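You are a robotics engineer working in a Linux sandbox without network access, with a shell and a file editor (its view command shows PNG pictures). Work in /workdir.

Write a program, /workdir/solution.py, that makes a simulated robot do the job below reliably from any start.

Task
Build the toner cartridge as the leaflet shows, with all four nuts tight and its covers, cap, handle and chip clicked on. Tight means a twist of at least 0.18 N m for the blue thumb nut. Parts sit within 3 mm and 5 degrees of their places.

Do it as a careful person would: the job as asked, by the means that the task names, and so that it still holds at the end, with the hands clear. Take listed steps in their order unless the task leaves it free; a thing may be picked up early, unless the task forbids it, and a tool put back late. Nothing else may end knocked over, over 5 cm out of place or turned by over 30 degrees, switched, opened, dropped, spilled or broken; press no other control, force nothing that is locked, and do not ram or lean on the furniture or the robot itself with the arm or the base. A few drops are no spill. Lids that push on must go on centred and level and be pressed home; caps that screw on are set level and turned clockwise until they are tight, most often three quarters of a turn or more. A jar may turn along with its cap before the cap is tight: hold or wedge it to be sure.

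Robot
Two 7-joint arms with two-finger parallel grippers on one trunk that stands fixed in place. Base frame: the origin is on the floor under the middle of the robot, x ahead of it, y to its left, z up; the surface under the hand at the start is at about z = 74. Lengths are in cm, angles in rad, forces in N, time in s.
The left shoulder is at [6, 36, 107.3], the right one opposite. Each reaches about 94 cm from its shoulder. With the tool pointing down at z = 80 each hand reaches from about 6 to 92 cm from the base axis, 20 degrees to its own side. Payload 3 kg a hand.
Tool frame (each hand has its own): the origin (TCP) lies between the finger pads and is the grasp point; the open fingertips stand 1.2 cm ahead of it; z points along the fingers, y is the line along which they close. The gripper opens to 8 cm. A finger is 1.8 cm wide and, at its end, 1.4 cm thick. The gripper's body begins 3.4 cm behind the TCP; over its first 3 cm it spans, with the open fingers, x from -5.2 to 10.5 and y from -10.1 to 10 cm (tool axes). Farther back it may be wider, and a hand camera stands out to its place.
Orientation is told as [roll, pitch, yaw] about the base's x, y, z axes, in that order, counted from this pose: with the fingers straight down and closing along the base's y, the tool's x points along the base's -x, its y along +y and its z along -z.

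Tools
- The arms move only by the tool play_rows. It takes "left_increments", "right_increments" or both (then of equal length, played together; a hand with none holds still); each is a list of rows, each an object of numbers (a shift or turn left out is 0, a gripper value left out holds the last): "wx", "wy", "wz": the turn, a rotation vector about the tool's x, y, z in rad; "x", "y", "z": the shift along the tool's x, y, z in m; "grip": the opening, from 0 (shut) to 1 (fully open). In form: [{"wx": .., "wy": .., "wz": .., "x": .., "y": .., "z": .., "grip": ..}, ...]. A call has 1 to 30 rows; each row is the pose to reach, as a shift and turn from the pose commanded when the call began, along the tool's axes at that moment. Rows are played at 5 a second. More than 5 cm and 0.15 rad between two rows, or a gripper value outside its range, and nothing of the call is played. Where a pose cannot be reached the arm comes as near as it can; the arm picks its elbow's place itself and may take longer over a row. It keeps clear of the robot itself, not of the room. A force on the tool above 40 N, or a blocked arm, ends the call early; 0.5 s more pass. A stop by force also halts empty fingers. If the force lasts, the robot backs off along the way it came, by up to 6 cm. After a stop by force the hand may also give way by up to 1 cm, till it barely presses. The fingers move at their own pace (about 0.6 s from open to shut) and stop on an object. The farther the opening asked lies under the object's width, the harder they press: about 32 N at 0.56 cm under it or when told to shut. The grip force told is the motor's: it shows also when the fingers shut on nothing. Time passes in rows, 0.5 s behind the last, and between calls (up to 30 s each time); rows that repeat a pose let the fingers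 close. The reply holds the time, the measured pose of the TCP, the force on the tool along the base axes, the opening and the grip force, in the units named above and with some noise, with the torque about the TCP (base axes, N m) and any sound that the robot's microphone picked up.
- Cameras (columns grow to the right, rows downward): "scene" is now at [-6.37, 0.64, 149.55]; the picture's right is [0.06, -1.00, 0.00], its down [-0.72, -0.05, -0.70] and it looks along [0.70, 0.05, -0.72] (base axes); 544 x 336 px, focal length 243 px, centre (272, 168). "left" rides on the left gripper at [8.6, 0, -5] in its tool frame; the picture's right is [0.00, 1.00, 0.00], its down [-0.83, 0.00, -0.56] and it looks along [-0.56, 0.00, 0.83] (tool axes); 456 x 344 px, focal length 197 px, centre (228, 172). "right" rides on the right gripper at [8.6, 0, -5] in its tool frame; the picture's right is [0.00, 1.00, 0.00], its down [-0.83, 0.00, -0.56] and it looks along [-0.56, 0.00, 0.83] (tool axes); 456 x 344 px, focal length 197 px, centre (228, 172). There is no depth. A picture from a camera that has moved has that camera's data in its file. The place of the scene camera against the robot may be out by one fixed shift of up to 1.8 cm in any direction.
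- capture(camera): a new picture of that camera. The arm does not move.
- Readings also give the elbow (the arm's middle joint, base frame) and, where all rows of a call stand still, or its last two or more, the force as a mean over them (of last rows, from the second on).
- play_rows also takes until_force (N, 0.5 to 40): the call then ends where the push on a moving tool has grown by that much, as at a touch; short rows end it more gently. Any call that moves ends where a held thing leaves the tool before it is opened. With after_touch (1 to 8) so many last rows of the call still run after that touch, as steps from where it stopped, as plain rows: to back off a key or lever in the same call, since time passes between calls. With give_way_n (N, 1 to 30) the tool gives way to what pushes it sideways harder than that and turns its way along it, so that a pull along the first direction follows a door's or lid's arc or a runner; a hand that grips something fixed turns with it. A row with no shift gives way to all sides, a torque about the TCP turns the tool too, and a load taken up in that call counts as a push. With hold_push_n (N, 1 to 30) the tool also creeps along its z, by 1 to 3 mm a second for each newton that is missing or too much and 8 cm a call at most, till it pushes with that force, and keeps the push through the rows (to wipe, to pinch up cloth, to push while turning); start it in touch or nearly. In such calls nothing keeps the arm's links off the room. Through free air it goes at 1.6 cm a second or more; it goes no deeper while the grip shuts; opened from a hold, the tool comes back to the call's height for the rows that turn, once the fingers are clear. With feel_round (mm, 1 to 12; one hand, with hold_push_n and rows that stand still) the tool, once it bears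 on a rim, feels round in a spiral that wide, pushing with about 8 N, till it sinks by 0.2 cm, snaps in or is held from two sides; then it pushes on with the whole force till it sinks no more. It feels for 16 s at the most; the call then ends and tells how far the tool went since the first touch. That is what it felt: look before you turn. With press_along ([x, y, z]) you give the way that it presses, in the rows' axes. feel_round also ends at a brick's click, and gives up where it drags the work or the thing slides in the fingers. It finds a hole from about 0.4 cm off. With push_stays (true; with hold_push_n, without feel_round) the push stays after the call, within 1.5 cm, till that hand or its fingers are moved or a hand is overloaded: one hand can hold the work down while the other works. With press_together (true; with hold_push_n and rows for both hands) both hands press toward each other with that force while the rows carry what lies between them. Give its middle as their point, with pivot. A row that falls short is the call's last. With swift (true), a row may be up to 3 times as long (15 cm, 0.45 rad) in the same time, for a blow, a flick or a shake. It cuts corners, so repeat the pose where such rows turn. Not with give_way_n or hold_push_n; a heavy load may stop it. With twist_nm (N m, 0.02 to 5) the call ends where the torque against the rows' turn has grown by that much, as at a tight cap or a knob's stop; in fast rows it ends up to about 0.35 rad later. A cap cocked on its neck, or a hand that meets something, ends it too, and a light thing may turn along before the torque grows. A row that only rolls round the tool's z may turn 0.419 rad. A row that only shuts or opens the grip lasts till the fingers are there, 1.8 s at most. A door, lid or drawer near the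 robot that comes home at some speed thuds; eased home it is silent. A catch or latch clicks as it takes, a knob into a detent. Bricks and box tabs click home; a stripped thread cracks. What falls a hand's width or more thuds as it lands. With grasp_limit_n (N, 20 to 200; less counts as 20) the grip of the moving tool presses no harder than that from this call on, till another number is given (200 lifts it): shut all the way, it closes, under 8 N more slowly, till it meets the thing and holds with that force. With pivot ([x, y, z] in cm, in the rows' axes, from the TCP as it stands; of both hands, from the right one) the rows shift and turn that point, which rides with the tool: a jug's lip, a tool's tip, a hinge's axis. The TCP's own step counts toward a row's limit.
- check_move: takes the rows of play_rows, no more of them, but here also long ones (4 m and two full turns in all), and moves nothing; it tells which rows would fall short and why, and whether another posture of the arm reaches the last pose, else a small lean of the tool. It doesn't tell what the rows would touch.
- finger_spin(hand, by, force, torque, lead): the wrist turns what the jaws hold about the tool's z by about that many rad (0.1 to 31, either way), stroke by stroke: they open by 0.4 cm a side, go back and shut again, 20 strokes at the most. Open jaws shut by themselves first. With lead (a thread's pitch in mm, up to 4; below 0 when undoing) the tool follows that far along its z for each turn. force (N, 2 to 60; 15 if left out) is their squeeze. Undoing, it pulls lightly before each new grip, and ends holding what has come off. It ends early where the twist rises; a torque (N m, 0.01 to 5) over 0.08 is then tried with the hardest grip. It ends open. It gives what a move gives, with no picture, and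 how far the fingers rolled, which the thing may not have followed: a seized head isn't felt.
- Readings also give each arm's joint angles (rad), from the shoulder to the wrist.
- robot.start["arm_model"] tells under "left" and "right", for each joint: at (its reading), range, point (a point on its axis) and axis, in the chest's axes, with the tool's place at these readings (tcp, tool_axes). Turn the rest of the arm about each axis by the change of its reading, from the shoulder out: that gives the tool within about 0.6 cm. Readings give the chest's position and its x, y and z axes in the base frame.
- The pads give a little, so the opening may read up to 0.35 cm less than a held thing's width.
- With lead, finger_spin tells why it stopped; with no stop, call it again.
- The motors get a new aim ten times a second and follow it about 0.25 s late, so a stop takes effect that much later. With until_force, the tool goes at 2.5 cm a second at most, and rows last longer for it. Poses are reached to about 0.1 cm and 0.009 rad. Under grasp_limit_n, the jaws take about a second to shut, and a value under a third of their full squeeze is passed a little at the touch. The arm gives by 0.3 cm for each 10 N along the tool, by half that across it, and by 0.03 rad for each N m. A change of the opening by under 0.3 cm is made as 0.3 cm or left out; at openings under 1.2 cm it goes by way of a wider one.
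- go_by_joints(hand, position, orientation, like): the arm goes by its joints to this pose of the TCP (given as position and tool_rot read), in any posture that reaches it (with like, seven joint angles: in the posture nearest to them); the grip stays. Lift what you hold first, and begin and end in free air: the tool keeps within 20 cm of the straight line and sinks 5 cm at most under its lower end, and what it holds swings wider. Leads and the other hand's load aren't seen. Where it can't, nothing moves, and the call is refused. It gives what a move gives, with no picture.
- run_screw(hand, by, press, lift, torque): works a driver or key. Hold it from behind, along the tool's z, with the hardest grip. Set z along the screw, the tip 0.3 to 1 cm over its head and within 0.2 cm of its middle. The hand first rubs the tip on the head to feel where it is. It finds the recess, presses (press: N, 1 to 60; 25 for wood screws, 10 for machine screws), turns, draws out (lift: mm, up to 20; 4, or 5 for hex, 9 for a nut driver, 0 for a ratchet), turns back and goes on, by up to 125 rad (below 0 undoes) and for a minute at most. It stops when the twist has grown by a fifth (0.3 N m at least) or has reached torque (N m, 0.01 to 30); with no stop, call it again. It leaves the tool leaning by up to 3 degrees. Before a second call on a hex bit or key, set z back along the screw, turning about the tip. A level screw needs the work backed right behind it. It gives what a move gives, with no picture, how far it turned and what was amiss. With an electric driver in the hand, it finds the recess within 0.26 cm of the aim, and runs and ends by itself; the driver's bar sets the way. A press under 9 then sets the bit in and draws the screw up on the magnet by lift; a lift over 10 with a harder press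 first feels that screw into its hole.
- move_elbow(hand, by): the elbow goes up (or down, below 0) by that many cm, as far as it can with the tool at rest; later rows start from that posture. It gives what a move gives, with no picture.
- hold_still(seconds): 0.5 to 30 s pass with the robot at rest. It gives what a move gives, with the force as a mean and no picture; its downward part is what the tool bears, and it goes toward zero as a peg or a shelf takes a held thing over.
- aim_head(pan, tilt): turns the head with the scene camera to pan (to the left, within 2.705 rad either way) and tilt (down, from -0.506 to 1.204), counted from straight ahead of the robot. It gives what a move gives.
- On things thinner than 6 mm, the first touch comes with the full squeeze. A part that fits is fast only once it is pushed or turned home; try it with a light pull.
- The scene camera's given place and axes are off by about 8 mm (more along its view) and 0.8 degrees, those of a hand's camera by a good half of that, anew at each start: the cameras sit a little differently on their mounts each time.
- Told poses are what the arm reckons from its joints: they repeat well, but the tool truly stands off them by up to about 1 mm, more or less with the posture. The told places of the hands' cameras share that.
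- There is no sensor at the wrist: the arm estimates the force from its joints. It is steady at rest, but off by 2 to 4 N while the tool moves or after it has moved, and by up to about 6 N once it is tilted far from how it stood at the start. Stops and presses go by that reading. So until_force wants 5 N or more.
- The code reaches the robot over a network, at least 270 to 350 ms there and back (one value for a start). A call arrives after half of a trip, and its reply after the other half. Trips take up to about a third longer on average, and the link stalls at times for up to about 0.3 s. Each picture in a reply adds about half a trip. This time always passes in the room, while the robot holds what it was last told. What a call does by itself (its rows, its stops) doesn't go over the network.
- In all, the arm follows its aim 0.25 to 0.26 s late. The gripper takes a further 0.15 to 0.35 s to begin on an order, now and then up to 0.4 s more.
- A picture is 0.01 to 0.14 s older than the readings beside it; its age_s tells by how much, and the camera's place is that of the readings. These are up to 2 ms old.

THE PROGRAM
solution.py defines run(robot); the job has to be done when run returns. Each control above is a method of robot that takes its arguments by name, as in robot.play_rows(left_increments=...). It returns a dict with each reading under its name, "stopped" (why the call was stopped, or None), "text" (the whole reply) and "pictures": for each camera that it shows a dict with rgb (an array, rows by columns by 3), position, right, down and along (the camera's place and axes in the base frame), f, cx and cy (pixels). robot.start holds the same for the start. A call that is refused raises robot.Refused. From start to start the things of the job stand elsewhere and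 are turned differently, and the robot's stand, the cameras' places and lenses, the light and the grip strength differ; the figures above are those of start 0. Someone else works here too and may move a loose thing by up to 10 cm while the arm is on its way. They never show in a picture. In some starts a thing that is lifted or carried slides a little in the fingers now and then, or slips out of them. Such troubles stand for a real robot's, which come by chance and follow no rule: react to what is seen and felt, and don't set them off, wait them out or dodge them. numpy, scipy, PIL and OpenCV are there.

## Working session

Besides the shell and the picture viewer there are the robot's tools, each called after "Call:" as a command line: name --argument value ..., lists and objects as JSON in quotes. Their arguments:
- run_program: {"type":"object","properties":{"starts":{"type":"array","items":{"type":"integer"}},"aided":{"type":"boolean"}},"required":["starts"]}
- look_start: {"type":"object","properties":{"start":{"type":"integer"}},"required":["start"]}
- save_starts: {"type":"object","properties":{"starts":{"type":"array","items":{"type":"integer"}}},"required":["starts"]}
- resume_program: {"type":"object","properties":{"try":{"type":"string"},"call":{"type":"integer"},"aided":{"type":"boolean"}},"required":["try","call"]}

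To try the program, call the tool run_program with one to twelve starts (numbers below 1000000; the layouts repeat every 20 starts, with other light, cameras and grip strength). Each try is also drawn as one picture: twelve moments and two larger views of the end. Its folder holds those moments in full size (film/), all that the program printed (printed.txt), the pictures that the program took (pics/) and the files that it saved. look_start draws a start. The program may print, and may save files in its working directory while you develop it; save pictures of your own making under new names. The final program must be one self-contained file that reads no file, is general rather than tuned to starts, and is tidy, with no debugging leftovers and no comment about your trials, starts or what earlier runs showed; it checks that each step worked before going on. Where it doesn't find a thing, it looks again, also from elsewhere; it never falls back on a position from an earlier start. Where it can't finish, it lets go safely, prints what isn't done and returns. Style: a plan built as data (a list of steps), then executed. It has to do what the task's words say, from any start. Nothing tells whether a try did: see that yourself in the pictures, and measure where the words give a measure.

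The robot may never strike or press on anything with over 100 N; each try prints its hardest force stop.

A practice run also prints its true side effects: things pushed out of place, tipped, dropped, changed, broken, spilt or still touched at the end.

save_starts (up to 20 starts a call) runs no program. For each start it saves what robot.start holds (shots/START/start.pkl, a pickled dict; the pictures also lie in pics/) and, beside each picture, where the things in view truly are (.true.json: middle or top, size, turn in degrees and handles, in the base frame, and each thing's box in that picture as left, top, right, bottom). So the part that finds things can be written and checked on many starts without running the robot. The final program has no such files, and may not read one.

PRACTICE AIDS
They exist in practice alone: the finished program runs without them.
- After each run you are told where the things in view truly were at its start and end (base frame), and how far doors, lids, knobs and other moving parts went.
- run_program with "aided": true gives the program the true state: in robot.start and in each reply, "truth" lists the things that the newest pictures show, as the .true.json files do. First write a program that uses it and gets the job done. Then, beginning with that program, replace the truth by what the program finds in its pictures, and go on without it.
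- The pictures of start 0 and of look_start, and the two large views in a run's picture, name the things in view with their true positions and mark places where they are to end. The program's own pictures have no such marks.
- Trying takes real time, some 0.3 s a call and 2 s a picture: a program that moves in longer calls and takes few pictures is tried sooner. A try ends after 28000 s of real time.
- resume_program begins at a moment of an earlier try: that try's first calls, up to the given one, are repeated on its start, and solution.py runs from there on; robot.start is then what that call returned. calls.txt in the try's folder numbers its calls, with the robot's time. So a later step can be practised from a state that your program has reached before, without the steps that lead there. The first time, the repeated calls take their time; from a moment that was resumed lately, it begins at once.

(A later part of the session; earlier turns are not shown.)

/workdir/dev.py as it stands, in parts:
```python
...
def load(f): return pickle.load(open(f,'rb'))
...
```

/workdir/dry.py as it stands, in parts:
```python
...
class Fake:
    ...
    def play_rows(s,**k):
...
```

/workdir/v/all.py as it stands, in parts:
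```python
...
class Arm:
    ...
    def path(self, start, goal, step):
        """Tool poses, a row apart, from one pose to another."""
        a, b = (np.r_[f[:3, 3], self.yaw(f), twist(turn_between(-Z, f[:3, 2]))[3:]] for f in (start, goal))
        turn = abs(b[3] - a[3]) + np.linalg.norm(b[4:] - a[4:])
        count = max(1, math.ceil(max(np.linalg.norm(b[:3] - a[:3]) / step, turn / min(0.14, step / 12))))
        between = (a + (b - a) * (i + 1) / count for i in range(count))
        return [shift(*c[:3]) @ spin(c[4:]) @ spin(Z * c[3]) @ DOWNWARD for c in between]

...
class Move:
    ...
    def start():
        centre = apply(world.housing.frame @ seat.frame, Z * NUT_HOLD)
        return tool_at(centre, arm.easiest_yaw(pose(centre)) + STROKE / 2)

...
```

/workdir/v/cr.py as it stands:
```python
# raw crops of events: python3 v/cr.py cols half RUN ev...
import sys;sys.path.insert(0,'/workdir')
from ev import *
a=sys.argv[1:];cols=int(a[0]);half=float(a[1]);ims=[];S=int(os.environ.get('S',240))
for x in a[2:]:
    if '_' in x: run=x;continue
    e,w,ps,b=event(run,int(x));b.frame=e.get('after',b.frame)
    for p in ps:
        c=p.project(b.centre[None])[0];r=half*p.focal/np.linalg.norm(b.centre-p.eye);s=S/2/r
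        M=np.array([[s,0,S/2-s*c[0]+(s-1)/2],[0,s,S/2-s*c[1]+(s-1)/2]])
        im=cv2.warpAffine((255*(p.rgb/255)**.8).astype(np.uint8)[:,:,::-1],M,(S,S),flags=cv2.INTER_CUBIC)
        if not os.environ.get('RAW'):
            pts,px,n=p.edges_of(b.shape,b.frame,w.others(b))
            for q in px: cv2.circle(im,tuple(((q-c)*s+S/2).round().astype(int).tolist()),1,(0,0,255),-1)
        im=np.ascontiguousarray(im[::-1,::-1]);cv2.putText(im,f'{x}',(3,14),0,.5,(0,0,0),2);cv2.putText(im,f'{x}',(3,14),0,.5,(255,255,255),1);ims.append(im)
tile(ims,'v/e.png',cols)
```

```bash
cd /workdir && ls runs/021_start46/film; grep -h " TEXT .*rolled" runs/021_*/log.txt | cut -c1-220; python3 - <<'E'
import pickle,sys
sys.path.insert(0,'/workdir')
from dev import *
s=load('shots/6/start.pkl');m=s['arm_model']['right']
for k in m: print(k,np.round(m[k],2).tolist())
E
```

```text
00_0s.png
01_62s.png
02_86s.png
03_121s.png
04_171s.png
05_217s.png
06_304s.png
07_386s.png
08_564s.png
09_781s.png
10_875s.png
11_972s.png
[177 370]    TEXT {'stopped': 'the twist at the wrist rose to the torque asked for', 'clock': 369.6, 'fingers rolled': 0.035, 'strokes': 2}
[176 353]    TEXT {'stopped': 'the jaws are shut, and hold nothing', 'clock': 352.8, 'stops so far': '1, the hardest at 40 N', 'fingers rolled': 0.0, 'strokes': 0}
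[238 496]    TEXT {'stopped': 'the twist at the wrist rose to the torque asked for', 'clock': 496.4, 'fingers rolled': 0.035, 'strokes': 2}
[170 363]    TEXT {'stopped': 'the twist at the wrist rose to the torque asked for', 'clock': 363.3, 'fingers rolled': 0.0, 'strokes': 2}
at [0.12, 0.12, 0.09, 1.88, -0.01, 1.14, 0.21]
range [[-2.86, 2.86], [-1.73, 1.73], [-2.86, 2.86], [0.1, 3.04], [-2.86, 2.86], [-0.58, 3.12], [-3.65, 2.08]]
point [[6.0, -36.0, 0.0], [6.0, -36.0, 0.0], [9.78, -35.54, 31.37], [17.79, -33.85, 30.38], [55.28, -25.9, 21.75], [55.28, -25.9, 21.75], [63.88, -24.05, 11.04]]
axis [[0.0, 0.0, 1.0], [-0.12, 0.99, 0.0], [0.12, 0.01, 0.99], [-0.21, 0.98, 0.01], [0.89, 0.19, -0.42], [-0.21, 0.98, -0.0], [-0.0, -0.0, -1.0]]Traceback (most recent call last):
  File "<stdin>", line 5, in <module>
    return _wrapfunc(a, 'round', decimals=decimals, out=out)
    return _wrapit(obj, method, *args, **kwds)
    result = getattr(arr, method)(*args, **kwds)
numpy._core._exceptions._UFuncOutputCastingError: Cannot cast ufunc 'multiply' output from dtype('float64') to dtype('bool') with casting rule 'same_kind'
```

View /workdir/runs/021_start46/film/06_304s.png

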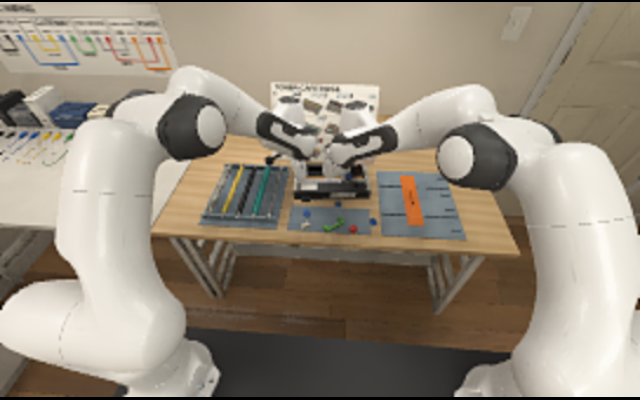

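```bash
cd /workdir
cat > solution.py <<'E'
import numpy as np
def show(r):
    print(r['clock'],r.get('stopped'))
    for h in('left','right'): print(' ',h,r[h+'_position'],r[h+'_tool_rot'],r[h+'_ft_force'],r[h+'_joint angles'],r[h+'_elbow'])
    print('  ',[(q['centre'],q.get('turn')) for q in r.get('truth') or [] if 'housing' in q['name']])
def run(robot):
    S=4.9;show(robot.start)
    turn = [{"wz": S * i / 12, "z": 0.0015 * i / 12} for i in range(1, 13)]
    back = [{"wz": S * i / 12} for i in range(11, -1, -1)]
    rows = turn + [turn[-1], {**turn[-1], "grip": 3.3 / 8}] + back + [{}, {"grip": 0.0}]
    show(robot.play_rows(right_increments=rows,twist_nm=.45))
    show(robot.capture(camera='scene'));robot.capture(camera='left');robot.capture(camera='right')
E
```

```text
(no output)
```

Call:
resume_program --try "021_start46" --call 172 --aided true

```text
start 46: the program crashed; ended at 345 s after 2 calls; force stops 1, the hardest at 40 N; side effects: none; picture: runs/022_start46/film.png
truly, at the start (base frame, cm): cartridge housing middle [73.6, 3.8, 76.9], turned -85.0 degrees; toner auger middle [64.9, 45.1, 76.6], turned 0.0 degrees; supply roller middle [64.9, 39.9, 76.6], turned 0.0 degrees; developer roller middle [64.9, 34.7, 76.6], turned 0.0 degrees; imaging drum middle [64.9, 29.3, 76.6], turned 0.0 degrees; charge roller middle [64.9, 24.1, 76.6], turned 0.0 degrees; metering bar middle [64.9, -32.5, 75.8], turned 0.0 degrees; bearing bar middle [56.9, -38.1, 75.9], turned -90.0 degrees; bearing bar middle [72.9, -38.1, 75.9], turned -90.0 degrees; hopper lid middle [64.9, -17.2, 76.3], turned 0.0 degrees; drum guard middle [64.9, -25.1, 76.5], turned 0.0 degrees; blue thumb nut middle [55.5, 11.6, 75.3], turned -162.0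 degrees; blue thumb nut middle [60.8, 1.0, 75.0], turned -96.0 degrees; blue thumb nut middle [57.4, 6.7, 75.3], turned -90.0 degrees; blue thumb nut middle [53.8, -11.0, 75.0], turned 64.0 degrees; filler cap middle [50.1, -4.4, 75.3], turned -179.0 degrees
truly, at the end (base frame, cm): cartridge housing middle [73.4, 6.8, 76.9], turned -79.0 degrees; toner auger middle [64.7, 45.7, 76.6], turned 2.0 degrees; supply roller middle [64.8, 40.5, 76.6], turned 2.0 degrees; developer roller middle [64.9, 35.3, 76.6], turned 2.0 degrees; imaging drum middle [65.1, 29.9, 76.6], turned 2.0 degrees; charge roller middle [65.2, 24.7, 76.6], turned 2.0 degrees; metering bar middle [73.0, 6.8, 77.9], turned -79.0 degrees; bearing bar middle [77.1, -6.0, 78.2], turned -79.0 degrees; bearing bar middle [71.9, 20.0, 78.2], turned -79.0 degrees; hopper lid middle [68.9, 5.9, 78.0], turned -79.0 degrees; drum guard middle [64.9, -25.1, 76.5], turned 0.0 degrees; blue thumb nut middle [55.5, 11.6, 75.3], turned -162.0 degrees; blue thumb nut middle [60.8, 1.0, 75.0], turned -96.0 degrees; blue thumb nut middle [73.3, 0.5, 79.2], turned -148.0 degrees; blue thumb nut middle [53.8, -11.0, 75.0], turned 64.0 degrees; filler cap middle [50.1, -4.4, 75.3], turned -179.0 degrees
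338.8 None
  left [73.31, 17.39, 79.84] [0.004, 0.0, -1.181] [-0.2, 0.0, 14.0] [0.061, 0.84, 0.246, 1.564, -0.267, 0.77, -0.761] [34.71, 32.21, 122.51]
  right [70.58, -2.4, 80.14] [-0.003, 0.007, -2.564] [1.4, -4.5, 0.0] [0.171, 0.955, 0.407, 1.391, -0.426, 0.876, -3.025] [35.21, -27.69, 119.41]
   [([71.4, 3.9, 76.9], None)]
344.7 stopped in row 23 (left hand): the force on the tool passed its limit at 40 N (the readings are from after the stop); the commanded pose is now the measured one
  left [73.51, 18.17, 79.8] [0.003, 0.007, -1.182] [-0.7, -0.1, -1.4] [0.054, 0.838, 0.243, 1.564, -0.269, 0.773, -0.77] [34.7, 32.5, 122.49]
  right [70.97, -3.49, 80.13] [0.0, 0.003, 1.784] [0.8, 0.0, 1.2] [0.421, 0.901, 0.058, 1.407, -0.065, 0.838, -1.285] [33.1, -23.39, 120.5]
   [([73.4, 6.8, 76.9], None)]
Traceback (most recent call last):
  File "solution.py", line 12, in run
    show(robot.capture(camera='scene'));robot.capture(camera='left');robot.capture(camera='right')
    ~~~~^^^^^^^^^^^^^^^^^^^^^^^^^^^^^^^
  File "solution.py", line 3, in show
    print(r['clock'],r.get('stopped'))
          ~^^^^^^^^^
KeyError: 'clock'
```

```bash
cd /workdir && cat > solution.py <<'E'
import numpy as np
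def show(r):
    print(r['clock'],r.get('stopped'))
    for h in('left','right'): print(' ',h,r[h+'_position'],r[h+'_tool_rot'][2],r[h+'_ft_force'],r[h+'_joint angles'][:3])
    print('  ',[(q['centre'],q.get('turn')) for q in r.get('truth') or [] if 'housing' in q['name']])
def run(robot):
    S=4.9
    turn = [{"wz": S * i / 12, "z": 0.0015 * i / 12} for i in range(1, 13)]
    show(robot.play_rows(right_increments=turn + [turn[-1], {**turn[-1], "grip": 3.3 / 8}],twist_nm=.45))
    for i in range(6):
        show(robot.play_rows(right_increments=[{"wz":-S/12},{"wz":-S/6}]));robot.capture(camera='scene')
E
```

```text
(no output)
```

Call:
resume_program --try "021_start46" --call 172 --aided true

```text
start 46: the program ran to its end; ended at 355 s after 13 calls; force stops 0; side effects: ton bar is still touched; picture: runs/023_start46/film.png
truly, at the start (base frame, cm): cartridge housing middle [73.6, 3.8, 76.9], turned -85.0 degrees; toner auger middle [64.9, 45.1, 76.6], turned 0.0 degrees; supply roller middle [64.9, 39.9, 76.6], turned 0.0 degrees; developer roller middle [64.9, 34.7, 76.6], turned 0.0 degrees; imaging drum middle [64.9, 29.3, 76.6], turned 0.0 degrees; charge roller middle [64.9, 24.1, 76.6], turned 0.0 degrees; metering bar middle [64.9, -32.5, 75.8], turned 0.0 degrees; bearing bar middle [56.9, -38.1, 75.9], turned -90.0 degrees; bearing bar middle [72.9, -38.1, 75.9], turned -90.0 degrees; hopper lid middle [64.9, -17.2, 76.3], turned 0.0 degrees; drum guard middle [64.9, -25.1, 76.5], turned 0.0 degrees; blue thumb nut middle [55.5, 11.6, 75.3], turned -162.0 degrees; blue thumb nut middle [60.8, 1.0, 75.0], turned -96.0 degrees; blue thumb nut middle [57.4, 6.7, 75.3], turned -90.0 degrees; blue thumb nut middle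 [53.8, -11.0, 75.0], turned 64.0 degrees; filler cap middle [50.1, -4.4, 75.3], turned -179.0 degrees
truly, at the end (base frame, cm): cartridge housing middle [71.5, 3.8, 76.9], turned -85.0 degrees; toner auger middle [64.9, 45.1, 76.6], turned 0.0 degrees; supply roller middle [64.9, 39.9, 76.6], turned 0.0 degrees; developer roller middle [64.9, 34.7, 76.6], turned 0.0 degrees; imaging drum middle [64.9, 29.3, 76.6], turned 0.0 degrees; charge roller middle [64.9, 24.1, 76.6], turned 0.0 degrees; metering bar middle [71.1, 3.8, 77.9], turned -85.0 degrees; bearing bar middle [73.8, -9.3, 78.2], turned -85.0 degrees; bearing bar middle [71.4, 17.1, 78.2], turned -85.0 degrees; hopper lid middle [66.9, 3.4, 78.0], turned -85.0 degrees; drum guard middle [64.9, -25.1, 76.5], turned 0.0 degrees; blue thumb nut middle [55.5, 11.6, 75.3], turned -162.0 degrees; blue thumb nut middle [60.8, 1.0, 75.0], turned -96.0 degrees; blue thumb nut middle [70.7, -2.5, 79.2], turned -91.0 degrees; blue thumb nut middle [53.8, -11.0, 75.0], turned 64.0 degrees; filler cap middle [50.1, -4.4, 75.3], turned -179.0 degrees
342.9 None
  left [73.31, 17.39, 79.84] -1.183 [-1.1, 0.2, 16.0] [0.061, 0.84, 0.246]
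  right [70.48, -2.3, 79.98] -1.183 [0.2, -1.1, 0.9] [0.824, 0.974, -0.456]
   [([71.4, 3.9, 76.9], None)]
344.4 None
  left [73.32, 17.36, 79.84] -1.181 [-0.6, 0.5, 16.1] [0.063, 0.84, 0.246]
  right [70.5, -2.34, 80.02] -0.363 [0.2, 0.8, -0.8] [0.735, 0.941, -0.332]
   [([71.4, 3.8, 76.9], None)]
346.3 None
  left [73.32, 17.36, 79.84] -1.181 [0.4, 0.7, 14.0] [0.063, 0.84, 0.246]
  right [70.48, -2.28, 80.02] 0.461 [0.4, -0.4, -0.1] [0.614, 0.915, -0.173]
   [([71.4, 3.8, 76.9], None)]
348.2 None
  left [73.32, 17.35, 79.84] -1.181 [0.4, 0.7, 13.6] [0.063, 0.84, 0.246]
  right [70.48, -2.34, 80.06] 1.276 [-0.3, -1.7, 0.1] [0.494, 0.902, -0.016]
   [([71.4, 3.8, 76.9], None)]
350.2 None
  left [73.32, 17.35, 79.84] -1.181 [0.0, 0.3, 13.9] [0.063, 0.84, 0.246]
  right [70.49, -2.32, 79.99] 2.083 [0.4, 0.6, 1.0] [0.394, 0.909, 0.113]
   [([71.4, 3.8, 76.9], None)]
352.2 None
  left [73.32, 17.34, 79.84] -1.183 [0.7, -0.1, 13.6] [0.063, 0.84, 0.246]
  right [70.52, -2.38, 79.95] 2.904 [-1.0, 0.0, 1.1] [0.272, 0.929, 0.271]
   [([71.5, 3.8, 76.9], None)]
354.0 None
  left [73.32, 17.34, 79.84] -1.183 [-0.4, 0.1, 15.9] [0.063, 0.84, 0.246]
  right [70.42, -2.3, 80.05] -2.555 [0.0, -1.2, 0.9] [0.178, 0.956, 0.401]
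   [([71.5, 3.8, 76.9], None)]
```

```bash
cd /workdir && cat > solution.py <<'E'
import numpy as np
def show(r):
    print(r['clock'],r.get('stopped'))
    for h in('left','right'): print(' ',h,r[h+'_position'],r[h+'_tool_rot'][2],r[h+'_ft_force'],r[h+'_joint angles'][:3])
    print('  ',[(q['centre'],q.get('turn')) for q in r.get('truth') or [] if 'housing' in q['name']])
def run(robot):
    S=4.9
    turn = [{"wz": S * i / 12, "z": 0.0015 * i / 12} for i in range(1, 13)]
    back = [{"wz": S * i / 12, "z": -0.03} for i in range(11, -1, -1)]
    rows = turn + [turn[-1], {**turn[-1], "grip": 3.3 / 8}] + back + [{"z":-.03}]
    show(robot.play_rows(right_increments=rows,twist_nm=.45));robot.capture(camera='scene')
    show(robot.hold_still(seconds=.5))
    for k in range(4):
        show(robot.play_rows(right_increments=[{"wz": S * i / 12} for i in list(range(1,13))+[12,12]+list(range(11,-1,-1))]))
E
```

```text
(no output)
```

Call:
resume_program --try "021_start46" --call 172 --aided true

```text
start 46: the program crashed; ended at 339 s after 1 calls; force stops 0; side effects: ton bar is still touched; ton nut is still touched; picture: runs/024_start46/film.png
truly, at the start (base frame, cm): cartridge housing middle [73.6, 3.8, 76.9], turned -85.0 degrees; toner auger middle [64.9, 45.1, 76.6], turned 0.0 degrees; supply roller middle [64.9, 39.9, 76.6], turned 0.0 degrees; developer roller middle [64.9, 34.7, 76.6], turned 0.0 degrees; imaging drum middle [64.9, 29.3, 76.6], turned 0.0 degrees; charge roller middle [64.9, 24.1, 76.6], turned 0.0 degrees; metering bar middle [64.9, -32.5, 75.8], turned 0.0 degrees; bearing bar middle [56.9, -38.1, 75.9], turned -90.0 degrees; bearing bar middle [72.9, -38.1, 75.9], turned -90.0 degrees; hopper lid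 middle [64.9, -17.2, 76.3], turned 0.0 degrees; drum guard middle [64.9, -25.1, 76.5], turned 0.0 degrees; blue thumb nut middle [55.5, 11.6, 75.3], turned -162.0 degrees; blue thumb nut middle [60.8, 1.0, 75.0], turned -96.0 degrees; blue thumb nut middle [57.4, 6.7, 75.3], turned -90.0 degrees; blue thumb nut middle [53.8, -11.0, 75.0], turned 64.0 degrees; filler cap middle [50.1, -4.4, 75.3], turned -179.0 degrees
truly, at the end (base frame, cm): cartridge housing middle [71.4, 3.9, 76.9], turned -85.0 degrees; toner auger middle [64.9, 45.1, 76.6], turned 0.0 degrees; supply roller middle [64.9, 39.9, 76.6], turned 0.0 degrees; developer roller middle [64.9, 34.7, 76.6], turned 0.0 degrees; imaging drum middle [64.9, 29.3, 76.6], turned 0.0 degrees; charge roller middle [64.9, 24.1, 76.6], turned 0.0 degrees; metering bar middle [71.0, 3.9, 77.9], turned -85.0 degrees; bearing bar middle [73.6, -9.2, 78.2], turned -85.0 degrees; bearing bar middle [71.4, 17.2, 78.2], turned -85.0 degrees; hopper lid middle [66.8, 3.5, 78.0], turned -85.0 degrees; drum guard middle [64.9, -25.1, 76.5], turned 0.0 degrees; blue thumb nut middle [55.5, 11.6, 75.3], turned -162.0 degrees; blue thumb nut middle [60.8, 1.0, 75.0], turned -96.0 degrees; blue thumb nut middle [70.6, -2.4, 79.2], turned -170.0 degrees; blue thumb nut middle [53.8, -11.0, 75.0], turned 64.0 degrees; filler cap middle [50.1, -4.4, 75.3], turned -179.0 degrees
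Traceback (most recent call last):
  File "solution.py", line 11, in run
    show(robot.play_rows(right_increments=rows,twist_nm=.45));robot.capture(camera='scene')
         ~~~~~~~~~~~~~~~^^^^^^^^^^^^^^^^^^^^^^^^^^^^^^^^^^^^
Refused: row 15 steps farther than a row can; nothing moved
```

```bash
cd /workdir && sed -i 's|"grip": 3.3 / 8}\] + back|"grip": 3.3 / 8},{"wz":S,"z":-.03}] + back|' solution.py && sed -i 's/for k in range(4)/for k in range(2)/' solution.py
```

```text
(no output)
```

Call:
resume_program --try "021_start46" --call 172 --aided true

```text
start 46: the program ran to its end; ended at 360 s after 5 calls; force stops 0; side effects: ton bar is still touched; picture: runs/025_start46/film.png
truly, at the start (base frame, cm): cartridge housing middle [73.6, 3.8, 76.9], turned -85.0 degrees; toner auger middle [64.9, 45.1, 76.6], turned 0.0 degrees; supply roller middle [64.9, 39.9, 76.6], turned 0.0 degrees; developer roller middle [64.9, 34.7, 76.6], turned 0.0 degrees; imaging drum middle [64.9, 29.3, 76.6], turned 0.0 degrees; charge roller middle [64.9, 24.1, 76.6], turned 0.0 degrees; metering bar middle [64.9, -32.5, 75.8], turned 0.0 degrees; bearing bar middle [56.9, -38.1, 75.9], turned -90.0 degrees; bearing bar middle [72.9, -38.1, 75.9], turned -90.0 degrees; hopper lid middle [64.9, -17.2, 76.3], turned 0.0 degrees; drum guard middle [64.9, -25.1, 76.5], turned 0.0 degrees; blue thumb nut middle [55.5, 11.6, 75.3], turned -162.0 degrees; blue thumb nut middle [60.8, 1.0, 75.0], turned -96.0 degrees; blue thumb nut middle [57.4, 6.7, 75.3], turned -90.0 degrees; blue thumb nut middle [53.8, -11.0, 75.0], turned 64.0 degrees; filler cap middle [50.1, -4.4, 75.3], turned -179.0 degrees
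truly, at the end (base frame, cm): cartridge housing middle [71.4, 3.9, 76.9], turned -85.0 degrees; toner auger middle [64.9, 45.1, 76.6], turned 0.0 degrees; supply roller middle [64.9, 39.9, 76.6], turned 0.0 degrees; developer roller middle [64.9, 34.7, 76.6], turned 0.0 degrees; imaging drum middle [64.9, 29.3, 76.6], turned 0.0 degrees; charge roller middle [64.9, 24.1, 76.6], turned 0.0 degrees; metering bar middle [70.9, 3.9, 77.9], turned -85.0 degrees; bearing bar middle [73.5, -9.2, 78.2], turned -85.0 degrees; bearing bar middle [71.4, 17.2, 78.2], turned -85.0 degrees; hopper lid middle [66.8, 3.5, 78.0], turned -85.0 degrees; drum guard middle [64.9, -25.1, 76.5], turned 0.0 degrees; blue thumb nut middle [55.5, 11.6, 75.3], turned -162.0 degrees; blue thumb nut middle [60.8, 1.0, 75.0], turned -96.0 degrees; blue thumb nut middle [70.5, -2.4, 79.2], turned -91.0 degrees; blue thumb nut middle [53.8, -11.0, 75.0], turned 64.0 degrees; filler cap middle [50.1, -4.4, 75.3], turned -179.0 degrees
345.8 None
  left [73.31, 17.39, 79.84] -1.183 [-0.1, 0.1, 13.7] [0.061, 0.84, 0.246]
  right [70.42, -2.31, 83.12] -2.567 [0.9, -0.9, -1.0] [0.192, 0.89, 0.379]
   [([71.4, 3.9, 76.9], None)]
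347.8 None
  left [73.31, 17.39, 79.84] -1.183 [-0.3, -0.1, 14.0] [0.061, 0.84, 0.246]
  right [70.48, -2.31, 83.11] -2.566 [1.0, -1.0, -0.9] [0.192, 0.892, 0.379]
   [([71.4, 3.9, 76.9], None)]
354.1 None
  left [73.31, 17.39, 79.84] -1.183 [0.1, 0.0, 13.8] [0.063, 0.84, 0.246]
  right [70.49, -2.38, 83.11] -2.562 [0.4, -1.2, 1.0] [0.176, 0.899, 0.401]
   [([71.4, 3.9, 76.9], None)]
360.2 None
  left [73.31, 17.39, 79.84] -1.183 [-0.2, 0.3, 13.7] [0.063, 0.84, 0.246]
  right [70.47, -2.33, 83.14] -2.553 [0.7, -1.0, 0.3] [0.192, 0.892, 0.38]
   [([71.4, 3.9, 76.9], None)]
```

```bash
cd /workdir && ls runs/022_start46/film runs/022_start46/ runs/022_start46/pics; cat runs/022_start46/calls.txt | tail -4
```

```text
runs/022_start46/:
calls.txt
film
film.png
pics
printed.txt
solution.py

runs/022_start46/film:
00_0s.png
01_30s.png
02_68s.png
03_86s.png
04_103s.png
05_121s.png
06_153s.png
07_180s.png
08_217s.png
09_257s.png
10_324s.png
11_345s.png

runs/022_start46/pics:
209_scene.json
209_scene.png
171 331.1 s play_rows
172 338.8 s play_rows
173 344.7 s play_rows
174 345.1 s capture
```

```bash
cd /workdir && ls && wc -l src/*
```

```text
ba.py
build.py
cal203.pkl
dbg.py
dev.py
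dims1.py
dims2.py
dims3.py
dims4.py
dims5.py
dims6.py
dry.py
ed.py
ev.py
g.py
lg.sh
lib0.py
m.py
off.py
old
only.sh
pal.py
pics
resume.py
runs
shots
solution.py
src
start0
t1.py
t2.py
t3.py
t4.py
t5.py
t6.py
v
views1.py
x1.py
x2.py
x3.py
x4.py
x5.py
x6.py
xlib.py
  307 src/10_geometry.py
  141 src/20_shapes.py
  212 src/30_fit.py
  155 src/40_kinds.py
  113 src/45_search.py
  151 src/50_arms.py
  245 src/60_world.py
  211 src/70_planning.py
   81 src/80_survey.py
  347 src/85_skills.py
   63 src/90_plan.py
 2026 total
```

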